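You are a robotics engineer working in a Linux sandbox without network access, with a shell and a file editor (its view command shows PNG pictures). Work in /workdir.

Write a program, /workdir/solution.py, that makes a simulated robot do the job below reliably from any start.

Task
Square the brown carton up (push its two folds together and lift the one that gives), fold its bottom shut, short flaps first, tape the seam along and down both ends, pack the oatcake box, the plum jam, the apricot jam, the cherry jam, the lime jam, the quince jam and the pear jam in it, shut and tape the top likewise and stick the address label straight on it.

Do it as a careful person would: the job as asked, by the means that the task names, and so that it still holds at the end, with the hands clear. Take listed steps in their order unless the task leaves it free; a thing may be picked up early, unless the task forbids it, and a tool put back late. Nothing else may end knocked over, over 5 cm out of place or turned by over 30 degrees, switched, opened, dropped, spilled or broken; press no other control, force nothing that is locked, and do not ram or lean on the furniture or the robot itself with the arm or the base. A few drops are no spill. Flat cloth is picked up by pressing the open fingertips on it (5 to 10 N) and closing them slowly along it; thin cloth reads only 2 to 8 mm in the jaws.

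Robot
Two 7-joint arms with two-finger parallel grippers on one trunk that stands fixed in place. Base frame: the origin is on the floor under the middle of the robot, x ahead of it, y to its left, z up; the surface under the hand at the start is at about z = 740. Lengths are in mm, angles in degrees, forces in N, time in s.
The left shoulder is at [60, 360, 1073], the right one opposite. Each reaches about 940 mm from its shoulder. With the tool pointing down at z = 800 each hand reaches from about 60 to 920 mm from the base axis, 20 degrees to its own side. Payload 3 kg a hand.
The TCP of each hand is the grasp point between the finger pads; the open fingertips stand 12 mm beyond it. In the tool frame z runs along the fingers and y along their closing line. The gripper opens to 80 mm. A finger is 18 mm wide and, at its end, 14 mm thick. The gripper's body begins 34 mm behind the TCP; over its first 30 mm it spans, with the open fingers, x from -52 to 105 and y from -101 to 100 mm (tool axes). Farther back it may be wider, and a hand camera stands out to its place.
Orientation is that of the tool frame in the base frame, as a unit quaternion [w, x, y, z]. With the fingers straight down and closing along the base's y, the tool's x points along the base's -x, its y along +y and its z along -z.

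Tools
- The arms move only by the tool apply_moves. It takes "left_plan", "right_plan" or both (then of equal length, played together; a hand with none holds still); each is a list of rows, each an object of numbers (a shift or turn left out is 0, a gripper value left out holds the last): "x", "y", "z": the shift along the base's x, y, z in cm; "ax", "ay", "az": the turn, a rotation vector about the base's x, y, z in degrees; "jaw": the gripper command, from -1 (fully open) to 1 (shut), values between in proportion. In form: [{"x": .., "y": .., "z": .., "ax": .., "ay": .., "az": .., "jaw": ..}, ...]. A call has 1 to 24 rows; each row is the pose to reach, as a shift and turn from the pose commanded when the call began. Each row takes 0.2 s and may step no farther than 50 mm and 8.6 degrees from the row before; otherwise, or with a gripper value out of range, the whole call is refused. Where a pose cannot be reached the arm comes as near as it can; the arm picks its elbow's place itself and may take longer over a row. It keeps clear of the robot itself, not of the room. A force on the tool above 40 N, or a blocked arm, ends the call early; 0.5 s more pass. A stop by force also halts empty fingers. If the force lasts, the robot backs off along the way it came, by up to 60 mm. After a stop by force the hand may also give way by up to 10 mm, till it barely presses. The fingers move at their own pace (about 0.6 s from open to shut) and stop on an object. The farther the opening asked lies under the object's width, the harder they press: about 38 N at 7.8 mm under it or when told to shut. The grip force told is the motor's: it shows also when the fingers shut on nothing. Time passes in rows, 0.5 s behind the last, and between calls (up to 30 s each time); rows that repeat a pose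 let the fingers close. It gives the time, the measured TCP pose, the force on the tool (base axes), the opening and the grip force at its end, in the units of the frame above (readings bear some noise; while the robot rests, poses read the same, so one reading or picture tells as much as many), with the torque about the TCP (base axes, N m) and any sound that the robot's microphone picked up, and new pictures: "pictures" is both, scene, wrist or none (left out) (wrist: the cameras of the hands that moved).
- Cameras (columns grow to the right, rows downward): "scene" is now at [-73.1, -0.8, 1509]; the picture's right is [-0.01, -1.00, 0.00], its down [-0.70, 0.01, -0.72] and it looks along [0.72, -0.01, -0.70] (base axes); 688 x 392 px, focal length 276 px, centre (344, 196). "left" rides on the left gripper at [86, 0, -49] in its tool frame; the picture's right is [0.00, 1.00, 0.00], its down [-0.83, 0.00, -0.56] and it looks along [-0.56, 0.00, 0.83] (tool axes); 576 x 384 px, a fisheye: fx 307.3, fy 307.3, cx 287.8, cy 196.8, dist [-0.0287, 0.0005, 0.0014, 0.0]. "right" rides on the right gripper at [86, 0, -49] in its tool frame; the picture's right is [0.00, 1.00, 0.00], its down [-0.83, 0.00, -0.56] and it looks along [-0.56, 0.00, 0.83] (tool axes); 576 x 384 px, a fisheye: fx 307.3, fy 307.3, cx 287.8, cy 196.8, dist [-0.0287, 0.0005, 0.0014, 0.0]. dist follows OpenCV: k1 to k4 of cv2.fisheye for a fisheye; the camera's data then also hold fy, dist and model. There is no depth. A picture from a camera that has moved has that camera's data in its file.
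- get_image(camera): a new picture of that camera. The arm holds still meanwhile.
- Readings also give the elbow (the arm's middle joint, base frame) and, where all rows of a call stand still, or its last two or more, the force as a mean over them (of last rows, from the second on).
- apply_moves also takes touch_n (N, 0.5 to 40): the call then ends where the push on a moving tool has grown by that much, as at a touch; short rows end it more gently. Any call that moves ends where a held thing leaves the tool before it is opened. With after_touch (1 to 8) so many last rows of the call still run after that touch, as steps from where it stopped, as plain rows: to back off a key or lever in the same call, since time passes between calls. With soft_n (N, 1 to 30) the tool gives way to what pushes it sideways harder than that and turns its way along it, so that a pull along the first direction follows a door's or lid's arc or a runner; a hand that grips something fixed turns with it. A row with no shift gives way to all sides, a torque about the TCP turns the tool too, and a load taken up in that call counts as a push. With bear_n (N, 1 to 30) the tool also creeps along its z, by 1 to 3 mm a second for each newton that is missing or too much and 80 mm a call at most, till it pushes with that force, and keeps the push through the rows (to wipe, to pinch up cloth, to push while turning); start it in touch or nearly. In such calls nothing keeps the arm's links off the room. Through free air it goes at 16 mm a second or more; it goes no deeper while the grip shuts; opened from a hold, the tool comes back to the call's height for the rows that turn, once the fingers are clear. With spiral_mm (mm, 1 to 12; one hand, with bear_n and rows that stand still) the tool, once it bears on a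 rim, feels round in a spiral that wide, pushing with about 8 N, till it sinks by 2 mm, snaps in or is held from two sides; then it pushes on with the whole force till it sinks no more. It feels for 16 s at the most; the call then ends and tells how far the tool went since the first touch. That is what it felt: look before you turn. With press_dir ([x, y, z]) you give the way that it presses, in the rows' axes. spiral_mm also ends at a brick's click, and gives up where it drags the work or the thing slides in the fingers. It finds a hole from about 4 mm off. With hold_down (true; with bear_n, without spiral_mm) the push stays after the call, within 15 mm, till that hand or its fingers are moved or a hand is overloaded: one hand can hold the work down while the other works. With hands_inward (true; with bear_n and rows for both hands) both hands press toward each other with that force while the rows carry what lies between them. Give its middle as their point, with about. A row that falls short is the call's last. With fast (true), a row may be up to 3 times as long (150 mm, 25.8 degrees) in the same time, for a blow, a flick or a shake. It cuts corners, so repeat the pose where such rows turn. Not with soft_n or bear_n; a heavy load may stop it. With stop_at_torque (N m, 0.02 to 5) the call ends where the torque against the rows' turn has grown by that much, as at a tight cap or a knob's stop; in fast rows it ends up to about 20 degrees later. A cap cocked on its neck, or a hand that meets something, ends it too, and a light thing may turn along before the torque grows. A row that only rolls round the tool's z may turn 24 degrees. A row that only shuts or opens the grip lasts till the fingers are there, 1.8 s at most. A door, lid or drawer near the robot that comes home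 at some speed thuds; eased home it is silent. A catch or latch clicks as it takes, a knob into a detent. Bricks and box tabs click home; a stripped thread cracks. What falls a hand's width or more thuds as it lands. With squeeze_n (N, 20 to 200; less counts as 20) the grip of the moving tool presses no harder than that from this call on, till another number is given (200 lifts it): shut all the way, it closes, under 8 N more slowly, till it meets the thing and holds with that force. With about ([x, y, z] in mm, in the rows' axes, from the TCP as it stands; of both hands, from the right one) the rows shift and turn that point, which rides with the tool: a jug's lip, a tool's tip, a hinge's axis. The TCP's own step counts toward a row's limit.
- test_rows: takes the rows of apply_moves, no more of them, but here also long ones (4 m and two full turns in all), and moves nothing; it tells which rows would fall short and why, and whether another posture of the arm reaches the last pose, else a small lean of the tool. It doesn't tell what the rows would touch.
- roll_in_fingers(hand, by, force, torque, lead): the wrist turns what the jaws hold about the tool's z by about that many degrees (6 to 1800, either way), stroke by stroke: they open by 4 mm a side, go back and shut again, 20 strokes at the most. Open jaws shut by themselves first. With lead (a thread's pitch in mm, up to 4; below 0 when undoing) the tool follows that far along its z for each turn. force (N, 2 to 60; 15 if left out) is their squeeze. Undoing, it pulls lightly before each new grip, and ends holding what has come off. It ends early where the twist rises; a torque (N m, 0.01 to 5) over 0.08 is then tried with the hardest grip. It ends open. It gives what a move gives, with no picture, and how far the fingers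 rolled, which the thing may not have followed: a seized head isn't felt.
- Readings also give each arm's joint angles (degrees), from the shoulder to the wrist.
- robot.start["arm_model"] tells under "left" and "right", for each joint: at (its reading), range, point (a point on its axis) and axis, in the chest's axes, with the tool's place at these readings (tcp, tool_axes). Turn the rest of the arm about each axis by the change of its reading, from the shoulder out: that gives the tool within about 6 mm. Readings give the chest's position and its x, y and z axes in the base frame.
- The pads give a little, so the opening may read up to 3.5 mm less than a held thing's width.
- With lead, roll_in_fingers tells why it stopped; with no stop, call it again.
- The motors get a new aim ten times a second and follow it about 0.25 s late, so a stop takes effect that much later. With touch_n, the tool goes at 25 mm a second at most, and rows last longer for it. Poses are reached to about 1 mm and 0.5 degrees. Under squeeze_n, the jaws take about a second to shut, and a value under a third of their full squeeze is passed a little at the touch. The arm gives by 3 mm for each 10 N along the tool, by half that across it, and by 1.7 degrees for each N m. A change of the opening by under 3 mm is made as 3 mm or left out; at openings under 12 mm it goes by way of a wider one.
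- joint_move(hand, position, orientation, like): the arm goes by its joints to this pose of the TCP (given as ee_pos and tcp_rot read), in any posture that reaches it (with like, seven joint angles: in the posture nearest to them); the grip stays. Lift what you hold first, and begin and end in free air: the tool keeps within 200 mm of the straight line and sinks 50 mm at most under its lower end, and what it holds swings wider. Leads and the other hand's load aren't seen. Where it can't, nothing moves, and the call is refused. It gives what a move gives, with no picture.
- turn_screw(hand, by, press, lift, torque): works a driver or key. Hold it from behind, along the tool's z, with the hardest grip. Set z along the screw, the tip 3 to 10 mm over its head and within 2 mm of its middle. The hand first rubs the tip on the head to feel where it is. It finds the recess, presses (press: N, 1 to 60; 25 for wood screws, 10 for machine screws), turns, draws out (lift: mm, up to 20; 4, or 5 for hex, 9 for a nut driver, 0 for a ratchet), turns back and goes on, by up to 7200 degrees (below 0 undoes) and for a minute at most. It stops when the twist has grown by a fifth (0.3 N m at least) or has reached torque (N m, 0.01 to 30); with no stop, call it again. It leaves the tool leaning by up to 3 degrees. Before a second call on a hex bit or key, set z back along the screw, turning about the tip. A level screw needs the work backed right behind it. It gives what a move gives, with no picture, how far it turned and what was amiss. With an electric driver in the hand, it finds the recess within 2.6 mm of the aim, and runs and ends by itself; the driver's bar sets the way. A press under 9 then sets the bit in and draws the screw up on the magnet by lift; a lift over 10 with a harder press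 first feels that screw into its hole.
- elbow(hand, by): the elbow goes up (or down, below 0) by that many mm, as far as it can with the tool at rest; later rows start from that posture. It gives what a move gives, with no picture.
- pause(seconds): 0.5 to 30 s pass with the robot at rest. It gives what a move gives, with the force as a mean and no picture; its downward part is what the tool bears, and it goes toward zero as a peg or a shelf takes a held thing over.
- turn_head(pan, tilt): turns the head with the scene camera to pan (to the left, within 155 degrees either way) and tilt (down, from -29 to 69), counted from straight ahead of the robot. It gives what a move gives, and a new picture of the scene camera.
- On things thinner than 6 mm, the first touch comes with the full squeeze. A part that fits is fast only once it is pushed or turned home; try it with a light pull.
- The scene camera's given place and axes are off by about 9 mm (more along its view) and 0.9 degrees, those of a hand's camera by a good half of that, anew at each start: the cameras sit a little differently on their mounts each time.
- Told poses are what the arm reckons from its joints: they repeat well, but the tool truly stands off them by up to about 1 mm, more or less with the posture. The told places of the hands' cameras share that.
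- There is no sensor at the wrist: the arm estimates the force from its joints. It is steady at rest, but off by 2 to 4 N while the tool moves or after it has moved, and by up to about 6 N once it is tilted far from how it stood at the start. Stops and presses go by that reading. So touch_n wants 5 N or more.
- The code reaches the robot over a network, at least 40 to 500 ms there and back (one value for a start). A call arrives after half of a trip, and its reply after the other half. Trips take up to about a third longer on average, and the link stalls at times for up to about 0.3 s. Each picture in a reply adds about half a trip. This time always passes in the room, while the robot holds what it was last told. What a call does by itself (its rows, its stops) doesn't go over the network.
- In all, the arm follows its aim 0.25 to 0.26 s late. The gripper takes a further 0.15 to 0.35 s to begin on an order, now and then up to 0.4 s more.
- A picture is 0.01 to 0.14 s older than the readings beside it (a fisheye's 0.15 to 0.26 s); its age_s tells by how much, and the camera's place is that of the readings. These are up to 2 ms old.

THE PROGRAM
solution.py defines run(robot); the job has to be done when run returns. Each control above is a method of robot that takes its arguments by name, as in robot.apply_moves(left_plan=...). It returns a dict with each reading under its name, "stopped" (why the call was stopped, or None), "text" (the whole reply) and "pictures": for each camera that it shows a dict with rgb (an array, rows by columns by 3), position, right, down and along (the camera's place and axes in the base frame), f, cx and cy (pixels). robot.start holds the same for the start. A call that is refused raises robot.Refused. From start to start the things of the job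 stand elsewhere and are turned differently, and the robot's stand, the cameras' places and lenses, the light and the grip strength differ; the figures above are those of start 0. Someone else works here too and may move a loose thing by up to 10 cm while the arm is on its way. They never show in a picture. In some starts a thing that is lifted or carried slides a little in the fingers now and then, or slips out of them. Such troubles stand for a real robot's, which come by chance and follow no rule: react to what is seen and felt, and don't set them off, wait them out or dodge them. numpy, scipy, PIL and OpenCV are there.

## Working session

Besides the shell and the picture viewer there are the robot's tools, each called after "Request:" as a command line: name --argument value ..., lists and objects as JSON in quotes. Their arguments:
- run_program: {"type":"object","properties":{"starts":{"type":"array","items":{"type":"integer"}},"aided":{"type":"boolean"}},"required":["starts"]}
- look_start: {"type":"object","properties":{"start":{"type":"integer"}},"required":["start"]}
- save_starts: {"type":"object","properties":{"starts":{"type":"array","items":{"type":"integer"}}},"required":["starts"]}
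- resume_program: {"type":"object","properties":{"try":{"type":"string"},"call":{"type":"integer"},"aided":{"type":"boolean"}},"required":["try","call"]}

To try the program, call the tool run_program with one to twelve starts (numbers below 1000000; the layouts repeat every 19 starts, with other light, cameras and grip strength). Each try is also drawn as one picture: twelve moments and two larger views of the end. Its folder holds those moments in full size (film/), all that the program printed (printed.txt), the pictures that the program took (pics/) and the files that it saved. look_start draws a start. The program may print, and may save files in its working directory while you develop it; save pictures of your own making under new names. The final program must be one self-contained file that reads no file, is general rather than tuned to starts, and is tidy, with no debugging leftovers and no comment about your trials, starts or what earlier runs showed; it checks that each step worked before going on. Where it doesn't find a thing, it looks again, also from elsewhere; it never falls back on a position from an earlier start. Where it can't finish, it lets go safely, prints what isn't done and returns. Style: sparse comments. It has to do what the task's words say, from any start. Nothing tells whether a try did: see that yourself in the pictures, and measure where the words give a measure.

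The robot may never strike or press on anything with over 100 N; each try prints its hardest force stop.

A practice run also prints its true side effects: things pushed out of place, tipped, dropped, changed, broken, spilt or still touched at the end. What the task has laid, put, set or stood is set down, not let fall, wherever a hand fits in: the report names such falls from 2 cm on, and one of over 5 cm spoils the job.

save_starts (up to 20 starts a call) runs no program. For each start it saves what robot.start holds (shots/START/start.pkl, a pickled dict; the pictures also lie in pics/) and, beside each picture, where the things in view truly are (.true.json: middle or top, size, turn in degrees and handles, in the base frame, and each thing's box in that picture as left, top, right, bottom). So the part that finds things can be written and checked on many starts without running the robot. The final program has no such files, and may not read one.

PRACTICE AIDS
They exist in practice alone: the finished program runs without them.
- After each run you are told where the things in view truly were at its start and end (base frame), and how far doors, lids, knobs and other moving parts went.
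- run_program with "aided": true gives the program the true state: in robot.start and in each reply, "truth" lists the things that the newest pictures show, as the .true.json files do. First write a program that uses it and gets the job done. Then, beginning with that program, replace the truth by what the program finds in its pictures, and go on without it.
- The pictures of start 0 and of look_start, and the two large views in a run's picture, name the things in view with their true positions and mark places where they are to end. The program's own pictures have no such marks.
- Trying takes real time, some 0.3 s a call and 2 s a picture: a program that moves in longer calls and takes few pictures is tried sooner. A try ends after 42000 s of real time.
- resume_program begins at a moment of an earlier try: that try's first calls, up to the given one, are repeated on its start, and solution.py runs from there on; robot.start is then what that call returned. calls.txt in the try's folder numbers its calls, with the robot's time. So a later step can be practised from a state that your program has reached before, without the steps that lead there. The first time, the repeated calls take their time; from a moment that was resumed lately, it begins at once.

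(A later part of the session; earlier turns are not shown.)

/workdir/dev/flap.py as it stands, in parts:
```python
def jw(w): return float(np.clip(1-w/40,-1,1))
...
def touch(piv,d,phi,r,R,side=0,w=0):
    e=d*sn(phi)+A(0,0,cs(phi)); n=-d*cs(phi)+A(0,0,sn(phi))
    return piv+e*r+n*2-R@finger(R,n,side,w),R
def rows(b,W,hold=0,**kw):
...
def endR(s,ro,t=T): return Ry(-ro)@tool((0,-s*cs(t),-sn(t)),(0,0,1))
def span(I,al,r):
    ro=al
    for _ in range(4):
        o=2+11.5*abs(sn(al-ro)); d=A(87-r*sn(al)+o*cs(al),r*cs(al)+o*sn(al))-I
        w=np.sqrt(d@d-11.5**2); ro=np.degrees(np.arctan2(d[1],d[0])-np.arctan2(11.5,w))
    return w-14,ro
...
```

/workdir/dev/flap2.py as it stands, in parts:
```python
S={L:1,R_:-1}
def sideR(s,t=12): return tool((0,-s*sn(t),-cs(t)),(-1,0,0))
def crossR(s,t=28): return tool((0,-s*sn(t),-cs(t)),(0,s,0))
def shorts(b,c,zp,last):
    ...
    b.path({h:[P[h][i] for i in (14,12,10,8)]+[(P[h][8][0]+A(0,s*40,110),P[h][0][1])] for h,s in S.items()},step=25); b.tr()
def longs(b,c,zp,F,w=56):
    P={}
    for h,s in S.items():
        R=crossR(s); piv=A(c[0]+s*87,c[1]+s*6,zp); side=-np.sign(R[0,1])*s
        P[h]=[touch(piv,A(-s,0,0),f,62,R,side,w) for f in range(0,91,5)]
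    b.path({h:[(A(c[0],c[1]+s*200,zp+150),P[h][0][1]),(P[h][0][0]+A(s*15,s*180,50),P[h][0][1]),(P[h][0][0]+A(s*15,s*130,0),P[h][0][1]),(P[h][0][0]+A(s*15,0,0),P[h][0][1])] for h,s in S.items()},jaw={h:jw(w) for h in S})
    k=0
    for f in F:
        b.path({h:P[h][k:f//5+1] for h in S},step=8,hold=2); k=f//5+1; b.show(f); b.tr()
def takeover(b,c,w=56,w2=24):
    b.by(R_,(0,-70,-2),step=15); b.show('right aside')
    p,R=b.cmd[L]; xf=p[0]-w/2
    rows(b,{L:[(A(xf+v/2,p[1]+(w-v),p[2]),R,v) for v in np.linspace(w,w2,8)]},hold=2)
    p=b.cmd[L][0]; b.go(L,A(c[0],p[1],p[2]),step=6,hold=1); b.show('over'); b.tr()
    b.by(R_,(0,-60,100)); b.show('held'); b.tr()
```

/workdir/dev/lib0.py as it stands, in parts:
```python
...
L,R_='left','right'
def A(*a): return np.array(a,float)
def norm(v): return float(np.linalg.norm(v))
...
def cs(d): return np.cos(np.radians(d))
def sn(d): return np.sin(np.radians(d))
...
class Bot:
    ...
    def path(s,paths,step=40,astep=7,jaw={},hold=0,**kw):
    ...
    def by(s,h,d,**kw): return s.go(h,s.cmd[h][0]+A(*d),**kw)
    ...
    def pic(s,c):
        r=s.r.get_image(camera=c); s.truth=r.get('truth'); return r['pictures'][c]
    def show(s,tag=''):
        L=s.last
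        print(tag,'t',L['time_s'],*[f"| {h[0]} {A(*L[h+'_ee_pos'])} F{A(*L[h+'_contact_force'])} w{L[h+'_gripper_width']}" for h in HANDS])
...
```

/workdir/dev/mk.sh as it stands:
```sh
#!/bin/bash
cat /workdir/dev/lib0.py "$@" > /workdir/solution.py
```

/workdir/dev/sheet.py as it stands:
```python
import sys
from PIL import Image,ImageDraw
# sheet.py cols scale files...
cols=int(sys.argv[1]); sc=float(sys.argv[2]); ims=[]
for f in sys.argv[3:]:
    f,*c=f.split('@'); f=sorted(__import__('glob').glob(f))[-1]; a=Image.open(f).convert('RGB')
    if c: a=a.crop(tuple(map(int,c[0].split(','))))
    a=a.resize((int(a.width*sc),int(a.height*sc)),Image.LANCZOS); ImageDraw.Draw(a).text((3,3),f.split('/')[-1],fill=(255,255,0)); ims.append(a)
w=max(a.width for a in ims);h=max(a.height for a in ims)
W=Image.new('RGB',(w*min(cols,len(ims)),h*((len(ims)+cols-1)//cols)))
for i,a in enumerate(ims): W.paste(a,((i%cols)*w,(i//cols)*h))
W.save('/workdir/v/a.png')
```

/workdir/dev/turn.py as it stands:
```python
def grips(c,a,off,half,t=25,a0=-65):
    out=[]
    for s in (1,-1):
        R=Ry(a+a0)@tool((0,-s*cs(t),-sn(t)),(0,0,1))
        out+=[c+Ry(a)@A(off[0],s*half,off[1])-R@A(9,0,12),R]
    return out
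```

Request:
resume_program --try "013_start0" --call 96 --aided true

```text
start 0: the program crashed; ended at 170 s after 15 calls; force stops 0; side effects: none; picture: runs/037_start0/film.png
truly, at the start (base frame, mm): oatcake box middle [719.0, 250.0, 770.0], turned 57.0 degrees; brown carton inside top [675.0, 70.0, 828.0], turned -90.0 degrees; plum jam middle [765.0, 368.0, 772.0], turned 77.0 degrees; apricot jam middle [563.0, 234.0, 772.0], turned 22.0 degrees; cherry jam middle [625.0, 432.0, 772.0], turned -41.0 degrees; lime jam middle [599.0, -341.0, 772.0], turned 100.0 degrees; quince jam middle [593.0, -466.0, 772.0], turned -20.0 degrees; pear jam middle [690.0, -287.0, 772.0], turned -75.0 degrees; address label middle [845.0, 295.0, 815.0], turned -90.0 degrees; brown carton back bottom flap middle [626.0, -100.0, 752.0], turned to 0.0 degrees (shut 90.0, open 0.0); brown carton back wall middle [720.0, -100.0, 752.0], turned to 178.0 degrees (shut 90.0, open 0.0); brown carton back top flap middle [814.0, -100.0, 752.0], turned to 0.0 degrees (shut 90.0, open 0.0); blue tape gun middle [834.0, -371.0, 769.0], turned 10.0 degrees; brown carton left bottom flap middle [630.0, 105.0, 749.0], turned to 0.0 degrees (shut 90.0, open 0.0); brown carton left wall middle [720.0, 105.0, 749.0], turned to 2.0 degrees (shut 90.0, open 0.0); brown carton front bottom flap middle [626.0, 70.0, 742.0], turned to 0.0 degrees (shut 90.0, open 0.0)
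truly, at the end (base frame, mm): brown carton middle [557.0, -9.0, 876.0], turned -90.0 degrees; oatcake box middle [730.0, 480.0, 770.0], turned 90.0 degrees; brown carton inside top [644.0, -9.0, 921.0], turned -90.0 degrees; plum jam middle [765.0, 368.0, 772.0], turned 77.0 degrees; apricot jam middle [570.0, 350.0, 772.0], turned -69.0 degrees; cherry jam middle [625.0, 432.0, 772.0], turned -41.0 degrees; lime jam middle [599.0, -341.0, 772.0], turned 100.0 degrees; quince jam middle [593.0, -466.0, 772.0], turned -20.0 degrees; pear jam middle [660.0, -519.0, 772.0], turned 15.0 degrees; address label middle [845.0, 295.0, 815.0], turned -90.0 degrees; brown carton left bottom flap middle [643.0, 113.0, 966.0], turned to 0.0 degrees (shut 90.0, open 0.0); brown carton right bottom flap middle [644.0, -131.0, 966.0], turned to -0.1 degrees (shut 90.0, open 0.0); brown carton left wall middle [643.0, 113.0, 876.0], turned to 90.0 degrees (shut 90.0, open 0.0); brown carton right wall middle [644.0, -131.0, 876.0], turned to 90.0 degrees (shut 90.0, open 0.0); brown carton back bottom flap middle [730.0, -9.0, 970.0], turned to 0.1 degrees (shut 90.0, open 0.0); brown carton front bottom flap middle [557.0, -9.0, 970.0], turned to 0.0 degrees (shut 90.0, open 0.0)
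truly, parts that move: brown carton back bottom flap turns from 90 (shut) to 0 (open) degrees: 0 at the start, 0 to 0.1 on the way, 0.1 at the end; brown carton back wall turns from 90 (shut) to 0 (open) degrees: 178 at the start, 89.2 to 178 on the way, 90 at the end; brown carton back top flap turns from 90 (shut) to 0 (open) degrees: 0 at the start, 0 to 0 on the way, 0 at the end; brown carton left bottom flap turns from 90 (shut) to 0 (open) degrees: 0 at the start, 0 to 0 on the way, 0 at the end; brown carton left wall turns from 90 (shut) to 0 (open) degrees: 2 at the start, 2 to 90.9 on the way, 90 at the end; brown carton front bottom flap turns from 90 (shut) to 0 (open) degrees: 0 at the start, 0 to 0 on the way, 0 at the end; brown carton right wall turns from 90 (shut) to 0 (open) degrees: 90.4 at the start, 89.9 to 90.9 on the way, 90 at the end; brown carton right bottom flap turns from 90 (shut) to 0 (open) degrees: -0.1 at the start, -0.1 to -0.1 on the way, -0.1 at the end
down t 158.9 | l [641.  128.2 875.6] F[ 2.7 15.   6. ] w72.0 | r [ 640.4 -147.1  874.7] F[ -1.2 -15.1   5.7] w72.3
Traceback (most recent call last):
  File "solution.py", line 253, in run
    c=seam(b); print(c); b.show()
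  File "solution.py", line 170, in seam
    t=T['inside']; return A(*t['top'][:2])
      ~^^^^^^^^^^
KeyError: 'inside'
```

```bash
cd /workdir; tail -3 runs/037_start0/calls.txt; cat >> dev/flap2.py <<'E'
def seam(b):
    b.pic('scene')
    T={t['name'][13:]:t for t in b.truth if t['name'].startswith('brown carton')}
    if 'inside' in T: return A(*T['inside']['top'][:2])
    for k,d in (('left wall',(0,-122)),('right wall',(0,122)),('',(87,0)),('back wall',(-87,0))):
        if k in T: return A(*T[k]['centre'][:2])+d
    for k,d in (('front bottom flap',(87,0)),('back bottom flap',(-87,0))):
        if k in T: return A(*T[k]['pivot'][:2])+d
E
cat > dev/e1.py <<'E'
def run(robot):
    b=Bot(robot)
    c=seam(b); print(c); b.show()
    shorts(b,c,923,150)
    c=seam(b); print(c)
    longs(b,c,927,(10,30,60,90))
    takeover(b,c)
E
dev/mk.sh dev/turn.py dev/flap.py dev/flap2.py dev/e1.py
```

```text
109 168.7 s apply_moves
110 169.8 s apply_moves
111 169.9 s get_image
```

Request:
resume_program --try "037_start0" --call 111 --aided true

```text
start 0: the program ran to its end; ended at 190 s after 13 calls; force stops 1, the hardest at 48 N; side effects: parcel back bottom is still touched; parcel front bottom is still touched; picture: runs/038_start0/film.png
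truly, at the start (base frame, mm): oatcake box middle [719.0, 250.0, 770.0], turned 57.0 degrees; brown carton inside top [675.0, 70.0, 828.0], turned -90.0 degrees; plum jam middle [765.0, 368.0, 772.0], turned 77.0 degrees; apricot jam middle [563.0, 234.0, 772.0], turned 22.0 degrees; cherry jam middle [625.0, 432.0, 772.0], turned -41.0 degrees; lime jam middle [599.0, -341.0, 772.0], turned 100.0 degrees; quince jam middle [593.0, -466.0, 772.0], turned -20.0 degrees; pear jam middle [690.0, -287.0, 772.0], turned -75.0 degrees; address label middle [845.0, 295.0, 815.0], turned -90.0 degrees; brown carton back bottom flap middle [626.0, -100.0, 752.0], turned to 0.0 degrees (shut 90.0, open 0.0); brown carton back wall middle [720.0, -100.0, 752.0], turned to 178.0 degrees (shut 90.0, open 0.0); brown carton back top flap middle [814.0, -100.0, 752.0], turned to 0.0 degrees (shut 90.0, open 0.0); blue tape gun middle [834.0, -371.0, 769.0], turned 10.0 degrees; brown carton left bottom flap middle [630.0, 105.0, 749.0], turned to 0.0 degrees (shut 90.0, open 0.0); brown carton left wall middle [720.0, 105.0, 749.0], turned to 2.0 degrees (shut 90.0, open 0.0); brown carton front bottom flap middle [626.0, 70.0, 742.0], turned to 0.0 degrees (shut 90.0, open 0.0)
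truly, at the end (base frame, mm): brown carton middle [560.0, -8.0, 876.0], turned -86.0 degrees; oatcake box middle [730.0, 480.0, 770.0], turned 90.0 degrees; plum jam middle [765.0, 368.0, 772.0], turned 77.0 degrees; apricot jam middle [570.0, 350.0, 772.0], turned -69.0 degrees; cherry jam middle [625.0, 432.0, 772.0], turned -41.0 degrees; lime jam middle [599.0, -341.0, 772.0], turned 100.0 degrees; quince jam middle [593.0, -466.0, 772.0], turned -20.0 degrees; pear jam middle [660.0, -519.0, 772.0], turned 15.0 degrees; address label middle [845.0, 295.0, 815.0], turned -90.0 degrees; brown carton back bottom flap middle [727.0, 3.0, 970.0], turned to 8.8 degrees (shut 90.0, open 0.0); brown carton front bottom flap middle [567.0, -8.0, 970.0], turned to 9.5 degrees (shut 90.0, open 0.0); brown carton back wall middle [734.0, 3.0, 876.0], turned to 90.1 degrees (shut 90.0, open 0.0); brown carton left bottom flap middle [642.0, 77.0, 934.0], turned to 75.9 degrees (shut 90.0, open 0.0); brown carton left wall middle [639.0, 119.0, 876.0], turned to 89.9 degrees (shut 90.0, open 0.0); brown carton front top flap middle [560.0, -8.0, 783.0], turned to -0.5 degrees (shut 90.0, open 0.0); brown carton back top flap middle [732.0, 3.0, 783.0], turned to 1.7 degrees (shut 90.0, open 0.0)
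truly, parts that move: brown carton back bottom flap turns from 90 (shut) to 0 (open) degrees: 0 at the start, 0 to 9.2 on the way, 8.8 at the end; brown carton back wall turns from 90 (shut) to 0 (open) degrees: 178 at the start, 89.2 to 178 on the way, 90.1 at the end; brown carton back top flap turns from 90 (shut) to 0 (open) degrees: 0 at the start, 0 to 1.7 on the way, 1.7 at the end; brown carton left bottom flap turns from 90 (shut) to 0 (open) degrees: 0 at the start, 0 to 142.4 on the way, 75.9 at the end; brown carton left wall turns from 90 (shut) to 0 (open) degrees: 2 at the start, 2 to 90.9 on the way, 89.9 at the end; brown carton front bottom flap turns from 90 (shut) to 0 (open) degrees: 0 at the start, 0 to 9.6 on the way, 9.5 at the end; brown carton right wall turns from 90 (shut) to 0 (open) degrees: 90.4 at the start, 89.8 to 90.9 on the way, 89.9 at the end; brown carton right bottom flap turns from 90 (shut) to 0 (open) degrees: -0.1 at the start, -0.1 to 140.7 on the way, 75.1 at the end
[643.  -9.]
 t 169.9 | l [ 650.1  210.  1120.2] F[ 1.1  1.7 -0.5] w72.0 | r [ 650.2 -230.2 1120. ] F[-0.3 -1.7 -0.7] w72.3
150 t 176.4 | l [652.9 135.1 903.7] F[ 2.9 -5.3  0.7] w80.0 | r [ 652.3 -152.4  904.3] F[-2.2  6.5  1.4] w80.0
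   T: C [557, -9, 876] y-90 t90 kw=90.1 lbf=142.4 ltf=0.0 lw=89.9 rbf=140.7 rtf=-0.1 rw=89.9
   T: C [558, -9, 876] y-90 t90 fbf=0.0 kbf=0.1 kw=90.2 lbf=75.9 lw=89.8 rbf=74.7 rw=89.8
[644.  -9.]
10 t 188.1 | l [ 767.2    1.2 1002.8] F[12.4  3.7 -1.2] w54.7 | r [ 521.2  -15.9 1002.2] F[-9.6 -2.6 -0.1] w54.7
   T: C [557, -8, 876] y-89 t90 fbf=9.6 kbf=9.2 kw=90.1 lbf=76.0 lw=89.9 rbf=74.9 rw=89.9
  note: stopped in row 4 (left hand): the force on the tool passed its limit at 48 N (the readings are from after the stop); the commanded pose is now the measured one
STOP t 189.8 | l [ 765.5    8.2 1006.8] F[6.  1.8 0.6] w55.0 | r [ 526.6  -12.7 1003.7] F[-4.7 -3.7  3.1] w55.4
   T: C [560, -8, 876] y-86 t90 fbf=9.5 kbf=8.7 kw=90.1 lbf=75.9 lw=89.9 rbf=75.1 rw=89.9
```

```bash
cd /workdir; cat > dev/e1.py <<'E'
def run(robot):
    b=Bot(robot); c=seam(b); zp=927; w=56; P={}
    for h,s in S.items():
        R=crossR(s); piv=A(c[0]+s*87,c[1]+s*6,zp); side=-np.sign(R[0,1])*s
        P[h]=[touch(piv,A(-s,0,0),f,70,R,side,w) for f in range(0,91,5)]
    def T():
        b.pic('scene'); print('   ',[(t['name'][13:24],t['now']) for t in b.truth if 'flap' in t['name']])
    R=sideR(1)
    b.path({h:[(A(c[0],c[1]+s*200,zp+150),P[h][0][1]),(P[h][0][0]+A(s*15,s*180,50),P[h][0][1]),(P[h][0][0]+A(s*15,s*130,0),P[h][0][1]),(P[h][0][0]+A(s*8,0,0),P[h][0][1])] for h,s in S.items()},jaw={h:jw(w) for h in S},hold=3)
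    b.show('free'); T()
    b.path({h:P[h][:1] for h in S},step=4,hold=3); b.show(0)
    b.path({h:P[h][1:2] for h in S},step=2,hold=3); b.show(5); T()
    b.path({h:[(P[h][0][0]+A(s*15,0,0),P[h][0][1])] for h,s in S.items()},step=4,hold=3); b.show('back'); T()
    # outward: flap between the fingers
    Q={}
    b.path({h:[(P[h][0][0]+A(s*15,0,40),P[h][0][1])] for h,s in S.items()})
    for h,s in S.items():
        R=crossR(s); piv=A(c[0]+s*87,c[1]+s*6,zp); side=-np.sign(R[0,1])*s
        Q[h]=[touch(piv,A(s,0,0),f,68,R,side,w) for f in range(0,101,5)]
    b.path({h:[(Q[h][0][0]+A(-s*12,0,45),Q[h][0][1]),(Q[h][0][0]+A(-s*12,0,0),Q[h][0][1])] for h,s in S.items()},hold=2); b.show('in')
    k=0
    for f in (5,10,20,40,60):
        b.path({h:Q[h][k:f//5+1] for h in S},step=6,hold=3); k=f//5+1; b.show(-f); T()
    b.path({h:Q[h][12::-1] for h in S},step=8,hold=3); b.show('rel'); T()
E
dev/mk.sh dev/turn.py dev/flap.py dev/flap2.py dev/e1.py
```

```text
(no output)
```

Request:
resume_program --try "037_start0" --call 111 --aided true

```text
start 0: the program ran to its end; ended at 204 s after 23 calls; force stops 0; side effects: none; picture: runs/039_start0/film.png
truly, at the start (base frame, mm): oatcake box middle [719.0, 250.0, 770.0], turned 57.0 degrees; brown carton inside top [675.0, 70.0, 828.0], turned -90.0 degrees; plum jam middle [765.0, 368.0, 772.0], turned 77.0 degrees; apricot jam middle [563.0, 234.0, 772.0], turned 22.0 degrees; cherry jam middle [625.0, 432.0, 772.0], turned -41.0 degrees; lime jam middle [599.0, -341.0, 772.0], turned 100.0 degrees; quince jam middle [593.0, -466.0, 772.0], turned -20.0 degrees; pear jam middle [690.0, -287.0, 772.0], turned -75.0 degrees; address label middle [845.0, 295.0, 815.0], turned -90.0 degrees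; brown carton back bottom flap middle [626.0, -100.0, 752.0], turned to 0.0 degrees (shut 90.0, open 0.0); brown carton back wall middle [720.0, -100.0, 752.0], turned to 178.0 degrees (shut 90.0, open 0.0); brown carton back top flap middle [814.0, -100.0, 752.0], turned to 0.0 degrees (shut 90.0, open 0.0); blue tape gun middle [834.0, -371.0, 769.0], turned 10.0 degrees; brown carton left bottom flap middle [630.0, 105.0, 749.0], turned to 0.0 degrees (shut 90.0, open 0.0); brown carton left wall middle [720.0, 105.0, 749.0], turned to 2.0 degrees (shut 90.0, open 0.0); brown carton front bottom flap middle [626.0, 70.0, 742.0], turned to 0.0 degrees (shut 90.0, open 0.0)
truly, at the end (base frame, mm): brown carton middle [554.0, 1.0, 876.0], turned -101.0 degrees; oatcake box middle [730.0, 480.0, 770.0], turned 90.0 degrees; brown carton inside top [639.0, -15.0, 921.0], turned -101.0 degrees; plum jam middle [765.0, 368.0, 772.0], turned 77.0 degrees; apricot jam middle [570.0, 350.0, 772.0], turned -69.0 degrees; cherry jam middle [625.0, 432.0, 772.0], turned -41.0 degrees; lime jam middle [599.0, -341.0, 772.0], turned 100.0 degrees; quince jam middle [593.0, -466.0, 772.0], turned -20.0 degrees; pear jam middle [660.0, -519.0, 772.0], turned 15.0 degrees; address label middle [845.0, 295.0, 815.0], turned -90.0 degrees; brown carton back bottom flap middle [746.0, -18.0, 965.0], turned to -27.4 degrees (shut 90.0, open 0.0); brown carton front bottom flap middle [534.0, 5.0, 965.0], turned to -28.5 degrees (shut 90.0, open 0.0); brown carton back wall middle [727.0, -14.0, 876.0], turned to 84.0 degrees (shut 90.0, open 0.0); brown carton right bottom flap middle [617.0, -126.0, 966.0], turned to -0.1 degrees (shut 90.0, open 0.0); brown carton left bottom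 flap middle [664.0, 113.0, 966.0], turned to 0.0 degrees (shut 90.0, open 0.0); brown carton right wall middle [617.0, -126.0, 876.0], turned to 96.0 degrees (shut 90.0, open 0.0)
truly, parts that move: brown carton back bottom flap turns from 90 (shut) to 0 (open) degrees: 0 at the start, -55.2 to 5.3 on the way, -27.4 at the end; brown carton back wall turns from 90 (shut) to 0 (open) degrees: 178 at the start, 74.6 to 178 on the way, 84 at the end; brown carton back top flap turns from 90 (shut) to 0 (open) degrees: 0 at the start, 0 to 0 on the way, 0 at the end; brown carton left bottom flap turns from 90 (shut) to 0 (open) degrees: 0 at the start, 0 to 0 on the way, 0 at the end; brown carton left wall turns from 90 (shut) to 0 (open) degrees: 2 at the start, 2 to 90.2 on the way, 90.2 at the end; brown carton front bottom flap turns from 90 (shut) to 0 (open) degrees: 0 at the start, -57.3 to 5.4 on the way, -28.5 at the end; brown carton right bottom flap turns from 90 (shut) to 0 (open) degrees: -0.1 at the start, -0.1 to -0.1 on the way, -0.1 at the end; brown carton right wall turns from 90 (shut) to 0 (open) degrees: 90 at the start, 90 to 105.4 on the way, 96 at the end
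free t 177.2 | l [ 782.8    2.8 1007.9] F[ 1.3  1.1 -1.1] w55.4 | r [ 505.1  -20.6 1007.7] F[-0.9 -0.8 -1.3] w57.3
    [('front botto', 0.0), ('back bottom', 0.1), ('right botto', -0.1), ('left bottom', 0.0)]
0 t 179.9 | l [ 775.4    3.  1007.9] F[ 2.5  1.1 -0.1] w55.4 | r [ 513.3  -20.6 1007.7] F[-1.7  0.   1.2] w57.0
5 t 182.0 | l [ 769.4    0.1 1009.8] F[ 3.8  1.6 -1.3] w55.4 | r [ 518.5  -18.2 1007.5] F[-2.5 -0.6 -1. ] w57.0
    [('back bottom', 5.3), ('front botto', 5.4), ('left bottom', 0.0), ('right botto', -0.1)]
back t 184.8 | l [ 790.3    2.5 1007.5] F[ 1.5  0.9 -1.6] w55.4 | r [ 498.6  -20.8 1006.8] F[ 0.5 -0.7 -0.6] w57.3
    [('back bottom', 1.4), ('front botto', 1.4), ('left bottom', 0.0), ('right botto', -0.1)]
in t 188.1 | l [ 745.4    2.3 1005.5] F[ 2.1  0.8 -2. ] w55.4 | r [ 543.1  -20.5 1004.6] F[ 0.2 -0.2 -0.8] w57.3
-5 t 190.1 | l [ 762.9    0.2 1006.5] F[-1.2  1.5 -1. ] w55.7 | r [ 525.6  -18.2 1006.1] F[ 1.8 -1.  -2.4] w57.6
    [('front botto', -4.4), ('back bottom', -4.4), ('left bottom', 0.0), ('right botto', -0.1)]
-10 t 192.1 | l [ 768.3   -3.  1007.6] F[-1.3  1.  -0.8] w56.0 | r [ 521.1  -15.6 1007.1] F[ 3.6 -0.4 -1.9] w57.6
    [('front botto', -8.4), ('back bottom', -8.5), ('left bottom', 0.0), ('right botto', -0.1)]
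-20 t 194.2 | l [ 779.4   -5.7 1005.9] F[-4.2  1.3 -0.8] w56.3 | r [ 509.7  -13.9 1005.7] F[ 8.5 -0.3 -1.8] w55.7
    [('front botto', -17.8), ('back bottom', -17.8), ('left bottom', 0.0), ('right botto', -0.1)]
-40 t 196.6 | l [799.9  -6.2 996.1] F[-4.   0.6  0.7] w56.3 | r [489.  -12.7 995.5] F[7.3 1.5 0.8] w55.7
    [('front botto', -36.6), ('back bottom', -35.8), ('left bottom', 0.0), ('right botto', -0.1)]
-60 t 199.1 | l [815.3  -5.6 981. ] F[1.5 0.  4.8] w55.7 | r [472.3 -12.7 979.3] F[3.5 0.2 4.6] w55.0
    [('front botto', -57.3), ('back bottom', -55.2), ('left bottom', 0.0), ('right botto', -0.1)]
rel t 203.3 | l [ 757.     2.9 1006. ] F[ 2.3  0.4 -1. ] w55.4 | r [ 531.2  -20.5 1005.2] F[ 0.4  0.7 -1.2] w54.7
    [('back bottom', -27.4), ('front botto', -28.5), ('right botto', -0.1), ('left bottom', 0.0)]
```

```bash
cd /workdir; cat > dev/flap3.py <<'E'
class End:
    """A hand that reaches in over one end of the carton, its fingers astride one long flap."""
    def __init__(s,b,h,e,c,zp): s.b,s.h,s.e,s.s=b,h,e,S[h]; s.o=A(c[0],c[1],zp)
    def R(s,ro): return endR(s.s,s.e*ro)
    def tip(s,R,w): return R@A(-9,-s.e*np.sign(R[0,1])*(w/2+14),12)
    def at(s,i,y,ro,w):
        R=s.R(ro); return s.o+A(s.e*i[0],s.s*y,i[1])-s.tip(R,w),R,w
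    def two(s,i,o,y=95):
        d=A(*o)-A(*i); return s.at(i,y,np.degrees(np.arctan2(d[1],d[0])),norm(d)-14)
    def short(s):
        out=[]
        for f in np.r_[0:91:5,97]:
            r=np.interp(f,(0,20,40,60,80,97),(60,53,42,31,26,25)); k=np.clip((f-45)/45,0,1)
            out.append(s.at((-2+24*k,r*cs(f)+2*sn(f)),122-r*sn(f)+2*cs(f),5+25*k,80))
        return out+[s.at((22,-6),96,30,80),s.at((22,-10),95,30,80)]
    def pinch(s):
        out=[s.at((22,-10),95,30,80)]
        for al in (0,5,10,15,20,25,30,35,40,46,53,60):
            w,ro=span(A(22,-8),al,52-al*.22); out+=[(*out[-1][:2],w),s.at((22,-10),95,ro,w)]
        return out
    def on(s,al,r): return A(87-r*sn(al)+2*cs(al),4+r*cs(al)+2*sn(al))
    def finish(s,zi):
        K=[((22,-10),s.on(62,35)),((20,zi),s.on(60,38)),((-5,zi),s.on(60,46)),((-28,zi),s.on(62,52)),((-30,zi),s.on(90,52))]
        out=[]
        for (i0,o0),(i1,o1),n in zip(K,K[1:],(4,6,6,8)):
            out+=[s.two(A(*i0)+(A(*i1)-i0)*k/n,o0+(o1-o0)*k/n) for k in range(1,n+1)]
        return out
    def glide(s,i0,o0,i1,o1,n): return [s.two(A(*i0)+(A(*i1)-i0)*k/n,A(*o0)+(A(*o1)-o0)*k/n) for k in range(1,n+1)]
def state(b,tag):
    b.show(tag); c=seam(b)
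    print('    ',c,[(''.join(w[0] if w!='back' else 'k' for w in t['name'].split()[2:]),t['now']) for t in b.truth if 'now' in t],[t['yaw'] for t in b.truth if t['name']=='brown carton'])
def shut3(b,c,zp):
    E={L:End(b,L,-1,c,zp),R_:End(b,R_,1,c,zp)}; l,r=E[L],E[R_]
    P={h:E[h].short() for h in S}
    b.path({h:[(P[h][0][0]+A(0,s*70,100),P[h][0][1]),(P[h][0][0]+A(0,s*30,0),P[h][0][1])] for h,s in S.items()},jaw={L:-1,R_:-1})
    b.path(P,step=8,hold=2); state(b,'short')
    rows(b,{R_:r.pinch()},hold=2); state(b,'pinch1')
    rows(b,{R_:r.finish(9)},hold=2); state(b,'flap1')
    rows(b,{R_:r.glide((-30,9),(35,6),(12,10),(55,5),10)+r.glide((12,10),(55,5),(12,4),(55,4),2)},hold=2); state(b,'narrow')
    rows(b,{L:l.pinch()},hold=2); state(b,'pinch2')
    rows(b,{L:l.finish(12)+l.glide((-30,12),(35,6),(-34,4),(20,4),4)},hold=2); state(b,'flap2')
    b.by(R_,(0,-5,20),step=8); b.by(R_,(0,-60,80)); state(b,'held')
E
cat > dev/e1.py <<'E'
def run(robot):
    b=Bot(robot); c=seam(b); print(c); shut3(b,c,923)
E
dev/mk.sh dev/turn.py dev/flap.py dev/flap2.py dev/flap3.py dev/e1.py
```

```text
(no output)
```

Request:
resume_program --try "037_start0" --call 111 --aided true

```text
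start 0: the program ran to its end; ended at 184 s after 7 calls; force stops 1, the hardest at 48 N; side effects: parcel left bottom is still touched; parcel right bottom is still touched; parcel back bottom is still touched; picture: runs/040_start0/film.png
truly, at the start (base frame, mm): oatcake box middle [719.0, 250.0, 770.0], turned 57.0 degrees; brown carton inside top [675.0, 70.0, 828.0], turned -90.0 degrees; plum jam middle [765.0, 368.0, 772.0], turned 77.0 degrees; apricot jam middle [563.0, 234.0, 772.0], turned 22.0 degrees; cherry jam middle [625.0, 432.0, 772.0], turned -41.0 degrees; lime jam middle [599.0, -341.0, 772.0], turned 100.0 degrees; quince jam middle [593.0, -466.0, 772.0], turned -20.0 degrees; pear jam middle [690.0, -287.0, 772.0], turned -75.0 degrees; address label middle [845.0, 295.0, 815.0], turned -90.0 degrees; brown carton back bottom flap middle [626.0, -100.0, 752.0], turned to 0.0 degrees (shut 90.0, open 0.0); brown carton back wall middle [720.0, -100.0, 752.0], turned to 178.0 degrees (shut 90.0, open 0.0); brown carton back top flap middle [814.0, -100.0, 752.0], turned to 0.0 degrees (shut 90.0, open 0.0); blue tape gun middle [834.0, -371.0, 769.0], turned 10.0 degrees; brown carton left bottom flap middle [630.0, 105.0, 749.0], turned to 0.0 degrees (shut 90.0, open 0.0); brown carton left wall middle [720.0, 105.0, 749.0], turned to 2.0 degrees (shut 90.0, open 0.0); brown carton front bottom flap middle [626.0, 70.0, 742.0], turned to 0.0 degrees (shut 90.0, open 0.0)
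truly, at the end (base frame, mm): brown carton middle [555.0, -42.0, 876.0], turned -86.0 degrees; oatcake box middle [730.0, 480.0, 770.0], turned 90.0 degrees; brown carton inside top [642.0, -36.0, 921.0], turned -86.0 degrees; plum jam middle [765.0, 368.0, 772.0], turned 77.0 degrees; apricot jam middle [570.0, 350.0, 772.0], turned -69.0 degrees; cherry jam middle [625.0, 432.0, 772.0], turned -41.0 degrees; lime jam middle [599.0, -341.0, 772.0], turned 100.0 degrees; quince jam middle [593.0, -466.0, 772.0], turned -20.0 degrees; pear jam middle [660.0, -519.0, 772.0], turned 15.0 degrees; address label middle [845.0, 295.0, 815.0], turned -90.0 degrees; brown carton left bottom flap middle [634.0, 81.0, 966.0], turned to 8.3 degrees (shut 90.0, open 0.0); brown carton right bottom flap middle [646.0, -113.0, 931.0], turned to 80.1 degrees (shut 90.0, open 0.0); brown carton back bottom flap middle [727.0, -25.0, 970.0], turned to 1.4 degrees (shut 90.0, open 0.0); brown carton left wall middle [633.0, 88.0, 876.0], turned to 91.7 degrees (shut 90.0, open 0.0); brown carton right wall middle [650.0, -155.0, 876.0], turned to 91.6 degrees (shut 90.0, open 0.0); brown carton back wall middle [728.0, -25.0, 876.0], turned to 88.4 degrees (shut 90.0, open 0.0)
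truly, parts that move: brown carton back bottom flap turns from 90 (shut) to 0 (open) degrees: 0 at the start, 0 to 2.8 on the way, 1.4 at the end; brown carton back wall turns from 90 (shut) to 0 (open) degrees: 178 at the start, 88.2 to 178 on the way, 88.4 at the end; brown carton back top flap turns from 90 (shut) to 0 (open) degrees: 0 at the start, 0 to 0 on the way, 0 at the end; brown carton left bottom flap turns from 90 (shut) to 0 (open) degrees: 0 at the start, 0 to 17.3 on the way, 8.3 at the end; brown carton left wall turns from 90 (shut) to 0 (open) degrees: 2 at the start, 2 to 91.8 on the way, 91.7 at the end; brown carton front bottom flap turns from 90 (shut) to 0 (open) degrees: 0 at the start, 0 to 0 on the way, 0 at the end; brown carton right bottom flap turns from 90 (shut) to 0 (open) degrees: -0.1 at the start, -0.1 to 82.2 on the way, 80.1 at the end; brown carton right wall turns from 90 (shut) to 0 (open) degrees: 90 at the start, 88 to 91.8 on the way, 91.6 at the end
[644.  -9.]
short t 181.6 | l [585.1  99.4 958.1] F[ 3.5 10.4 16.1] w79.0 | r [ 707.5 -115.8  967.1] F[-1.  -6.1 34.2] w80.0
     [643. -28.] [('lbf', 17.3), ('rbf', 82.2), ('kbf', 2.8), ('lw', 88.0), ('rw', 88.0), ('kw', 92.0)] [-84.0]
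  note: stopped in row 6 (right hand): the force on the tool passed its limit at 48 N (the readings are from after the stop); the commanded pose is now the measured one
STOP t 184.1 | l [586.1 100.5 957.9] F[ 4.2  3.1 -1.6] w80.0 | r [ 708.  -116.9  967.9] F[ 0.  -3.2  1.8] w80.0
   T: C [555, -42, 876] y-86 t90 kbf=1.4 kw=88.3 lbf=8.3 lw=91.7 rbf=81.1 rw=91.7
```

```bash
cd /workdir; ls runs/040_start0/film; python3 dev/sheet.py 3 1 'runs/040_start0/film/0[4-9]*'; python3 -c "
from PIL import Image; print(Image.open('v/a.png').size)"
```

```text
00_170s.png
01_170s.png
02_170s.png
03_170s.png
04_170s.png
05_180s.png
06_180s.png
07_182s.png
08_182s.png
09_184s.png
10_184s.png
11_184s.png
(640, 400)
```

View /workdir/v/a.png

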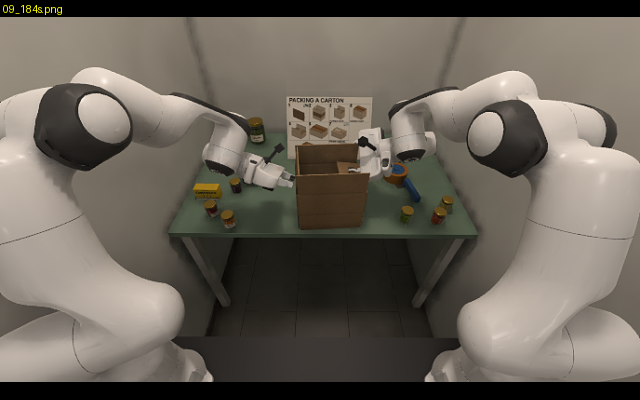

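```bash
cd /workdir; python3 - <<'E'
s=open('dev/flap3.py').read()
a=s.index("    def short(s):"); b=s.index("    def pinch(s):")
s=s[:a]+'''    def short(s):
        return [s.at((22,32),140,15,80),s.at((22,30),97,15,80),s.at((22,0),96,15,80),s.at((22,-10),95,15,80)]
'''+s[b:]
s=s.replace("out=[s.at((22,-10),95,30,80)]\n","out=[s.at((22,-10),95,ro,80) for ro in (18,21,24,27,30)]\n")
s=s.replace("    E={L:End(b,L","    shorts(b,c,zp,105); c=seam(b)\n    E={L:End(b,L")
s=s.replace("[(P[h][0][0]+A(0,s*70,100),P[h][0][1]),(P[h][0][0]+A(0,s*30,0),P[h][0][1])] for h,s in S.items()},jaw={L:-1,R_:-1})\n    b.path(P,step=8","[(P[h][0][0]+A(0,s*60,140),P[h][0][1]),(P[h][0][0]+A(0,s*20,0),P[h][0][1])] for h,s in S.items()},jaw={L:-1,R_:-1})\n    b.path(P,step=8")
open('dev/flap3.py','w').write(s)
E
dev/mk.sh dev/turn.py dev/flap.py dev/flap2.py dev/flap3.py dev/e1.py
```

```text
(no output)
```

Request:
resume_program --try "037_start0" --call 111 --aided true

```text
start 0: the program ran to its end; ended at 230 s after 28 calls; force stops 0; side effects: parcel front bottom is still touched; picture: runs/041_start0/film.png
truly, at the start (base frame, mm): oatcake box middle [719.0, 250.0, 770.0], turned 57.0 degrees; brown carton inside top [675.0, 70.0, 828.0], turned -90.0 degrees; plum jam middle [765.0, 368.0, 772.0], turned 77.0 degrees; apricot jam middle [563.0, 234.0, 772.0], turned 22.0 degrees; cherry jam middle [625.0, 432.0, 772.0], turned -41.0 degrees; lime jam middle [599.0, -341.0, 772.0], turned 100.0 degrees; quince jam middle [593.0, -466.0, 772.0], turned -20.0 degrees; pear jam middle [690.0, -287.0, 772.0], turned -75.0 degrees; address label middle [845.0, 295.0, 815.0], turned -90.0 degrees; brown carton back bottom flap middle [626.0, -100.0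, 752.0], turned to 0.0 degrees (shut 90.0, open 0.0); brown carton back wall middle [720.0, -100.0, 752.0], turned to 178.0 degrees (shut 90.0, open 0.0); brown carton back top flap middle [814.0, -100.0, 752.0], turned to 0.0 degrees (shut 90.0, open 0.0); blue tape gun middle [834.0, -371.0, 769.0], turned 10.0 degrees; brown carton left bottom flap middle [630.0, 105.0, 749.0], turned to 0.0 degrees (shut 90.0, open 0.0); brown carton left wall middle [720.0, 105.0, 749.0], turned to 2.0 degrees (shut 90.0, open 0.0); brown carton front bottom flap middle [626.0, 70.0, 742.0], turned to 0.0 degrees (shut 90.0, open 0.0)
truly, at the end (base frame, mm): brown carton middle [562.0, 17.0, 876.0], turned -107.0 degrees; oatcake box middle [730.0, 480.0, 770.0], turned 90.0 degrees; brown carton inside top [645.0, -9.0, 921.0], turned -107.0 degrees; plum jam middle [765.0, 368.0, 772.0], turned 77.0 degrees; apricot jam middle [570.0, 350.0, 772.0], turned -69.0 degrees; cherry jam middle [625.0, 432.0, 772.0], turned -41.0 degrees; lime jam middle [599.0, -341.0, 772.0], turned 100.0 degrees; quince jam middle [593.0, -466.0, 772.0], turned -20.0 degrees; pear jam middle [660.0, -519.0, 772.0], turned 15.0 degrees; address label middle [845.0, 295.0, 815.0], turned -90.0 degrees; brown carton left bottom flap middle [666.0, 64.0, 924.0], turned to 89.2 degrees (shut 90.0, open 0.0); brown carton left wall middle [680.0, 105.0, 876.0], turned to 88.2 degrees (shut 90.0, open 0.0); brown carton front bottom flap middle [601.0, 5.0, 941.0], turned to 71.4 degrees (shut 90.0, open 0.0); brown carton back bottom flap middle [710.0, -34.0, 967.0], turned to 24.1 degrees (shut 90.0, open 0.0); brown carton right bottom flap middle [622.0, -87.0, 925.0], turned to 88.1 degrees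 (shut 90.0, open 0.0); brown carton left top flap middle [681.0, 105.0, 786.0], turned to 0.0 degrees (shut 90.0, open 0.0)
truly, parts that move: brown carton back bottom flap turns from 90 (shut) to 0 (open) degrees: 0 at the start, 0 to 61.5 on the way, 24.1 at the end; brown carton back wall turns from 90 (shut) to 0 (open) degrees: 178 at the start, 178 to 178 on the way, 178 at the end; brown carton back top flap turns from 90 (shut) to 0 (open) degrees: 0 at the start, 0 to 0 on the way, 0 at the end; brown carton left bottom flap turns from 90 (shut) to 0 (open) degrees: 0 at the start, 0 to 102.4 on the way, 89.2 at the end; brown carton left wall turns from 90 (shut) to 0 (open) degrees: 2 at the start, 2 to 92.2 on the way, 88.2 at the end; brown carton front bottom flap turns from 90 (shut) to 0 (open) degrees: 0 at the start, 0 to 71.6 on the way, 71.4 at the end; brown carton right bottom flap turns from 90 (shut) to 0 (open) degrees: -0.1 at the start, -0.1 to 101.1 on the way, 88.1 at the end; brown carton right wall turns from 90 (shut) to 0 (open) degrees: 90 at the start, 89.9 to 92.2 on the way, 90.5 at the end
[644.  -9.]
105 t 176.5 | l [654.7 120.2 922.9] F[ 3.3 -2.   4.8] w80.0 | r [ 654.  -138.1  923. ] F[-1.2  1.6  5.5] w80.0
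   T: C [557, -9, 876] y-90 t90 lbf=98.4 ltf=0.0 lw=90.0 rbf=98.5 rtf=-0.1 rw=90.0
   T: C [557, -9, 876] y-90 t90 fbf=0.0 kbf=0.1 lbf=50.9 lw=89.9 rbf=50.9 rw=89.9
short t 190.9 | l [573.4  93.3 942.9] F[ 0.  -0.6  9.2] w79.4 | r [ 714.5 -110.3  943.7] F[ 2.   1.9 10. ] w79.4
     [644.  -9.] [('rbf', 101.1), ('lbf', 101.6), ('lw', 89.9), ('rw', 89.9), ('kbf', 0.1), ('fbf', 0.0)] [-90.0]
pinch1 t 198.8 | l [572.   93.2 942.8] F[-3.9  0.3  9.6] w79.0 | r [ 689.  -111.4  950.3] F[ 8.1  1.8 19.7] w33.9
     [642.  -9.] [('rbf', 92.9), ('lbf', 102.1), ('rw', 90.0), ('lw', 90.0), ('kbf', 44.7), ('fbf', 0.0)] [-90.0]
flap1 t 206.1 | l [573.7  94.  942.7] F[0.3 0.8 7.3] w79.4 | r [ 655.6 -112.1  953.1] F[ 2.3  0.  20.3] w50.6
     [627. -11.] [('rbf', 86.9), ('lbf', 102.4), ('rw', 92.1), ('lw', 92.2), ('fbf', 0.0), ('kbf', 61.5)] [-98.0]
narrow t 209.8 | l [573.5  94.  942.7] F[-1.2  1.7  9.1] w79.4 | r [ 685.7 -112.8  944.4] F[ 4.6 -1.   8.4] w28.2
     [627. -11.] [('lbf', 102.3), ('rbf', 84.0), ('lw', 92.2), ('kbf', 35.1), ('rw', 92.2), ('fbf', 0.0)] [-98.0]
pinch2 t 217.7 | l [601.7  94.7 947.5] F[-2.   3.1 20.9] w33.3 | r [ 686.  -114.8  943.4] F[ 5.3 -4.5  5.7] w28.2
     [628.  -7.] [('lbf', 95.9), ('rbf', 88.0), ('lw', 90.3), ('fbf', 57.3), ('kbf', 29.6), ('rw', 90.3)] [-99.0]
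flap2 t 225.8 | l [641.8  91.5 949.6] F[-5.2 -0.5 25.3] w55.0 | r [ 685.7 -114.   940.4] F[ 7.1 -0.9 -1.9] w28.5
     [640.  -9.] [('lbf', 88.4), ('rbf', 89.0), ('lw', 90.9), ('kbf', 29.6), ('fbf', 71.6), ('rw', 90.9)] [-109.0]
held t 229.6 | l [644.6  92.2 949.8] F[ 1.4 -0.8 25.7] w55.0 | r [ 684.6 -177.  1038.3] F[ 0.6  0.  -2.1] w27.8
     [645.  -9.] [('lbf', 89.2), ('lw', 88.2), ('fbf', 71.4), ('kbf', 24.1), ('rbf', 88.1), ('ltf', 0.0)] [-107.0]
```

```bash
cd /workdir; python3 - <<'E'
s=open('dev/flap3.py').read()
a=s.index("    def short(s):"); b=s.index("    def on(s,al,r)")
s=s[:a]+'''    def short(s):
        return [s.at((XI,32),140,15,80),s.at((XI,30),97,15,80),s.at((XI,0),96,15,80),s.at((XI,-11),95,15,80)]
    def pinch(s):
        out=[s.at((XI,-11),95,ro,80) for ro in (18,22,26,30,34)]
        for al in (0,5,10,15,20,25,30,35,40,46,52,58,64):
            w,ro=span(A(XI,-8),al,58-al*.22); out+=[(*out[-1][:2],w),s.at((XI,-11),95,ro,w)]
        return out
'''+s[b:]
a=s.index("    rows(b,{R_:r.pinch()}")
s="XI=29\n"+s[:a]+'''    W={h:E[h].pinch() for h in S}; print([round(w[2]) for w in W[L]])
    rows(b,W,hold=2); state(b,'pinch')
    rows(b,{h:W[h][-2:-15:-2] for h in S},hold=2); state(b,'back')
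    b.path({h:[(b.cmd[h][0]+A(0,0,8),b.cmd[h][1]),(b.cmd[h][0]+A(0,s*45,12),b.cmd[h][1]),(b.cmd[h][0]+A(0,s*90,90),b.cmd[h][1])] for h,s in S.items()},step=12); state(b,'out')
'''
open('dev/flap3.py','w').write(s)
s=open('dev/flap2.py').read()
s=s.replace("def longs(b,c,zp,F,w=56):","def longs(b,c,zp,F,w=56,f0=0):").replace("    b.path({h:[(A(c[0],c[1]+s*200,zp+150),P[h][0][1]),(P[h][0][0]+A(s*15,s*180,50),P[h][0][1]),(P[h][0][0]+A(s*15,s*130,0),P[h][0][1]),(P[h][0][0]+A(s*15,0,0),P[h][0][1])] for h,s in S.items()},jaw={h:jw(w) for h in S})\n    k=0",
"    k=f0//5\n    b.path({h:[(A(c[0],c[1]+s*200,zp+170),P[h][k][1]),(P[h][k][0]+A(s*8,s*20,60),P[h][k][1]),(P[h][k][0]+A(s*8,0,0),P[h][k][1])] for h,s in S.items()},jaw={h:jw(w) for h in S})")
open('dev/flap2.py','w').write(s)
E
cat > dev/e1.py <<'E'
def run(robot):
    b=Bot(robot); c=seam(b); print(c); shut3(b,c,923)
    c=seam(b); longs(b,c,927,(45,70,90),f0=10); takeover(b,c)
E
dev/mk.sh dev/turn.py dev/flap.py dev/flap2.py dev/flap3.py dev/e1.py
```

```text
(no output)
```

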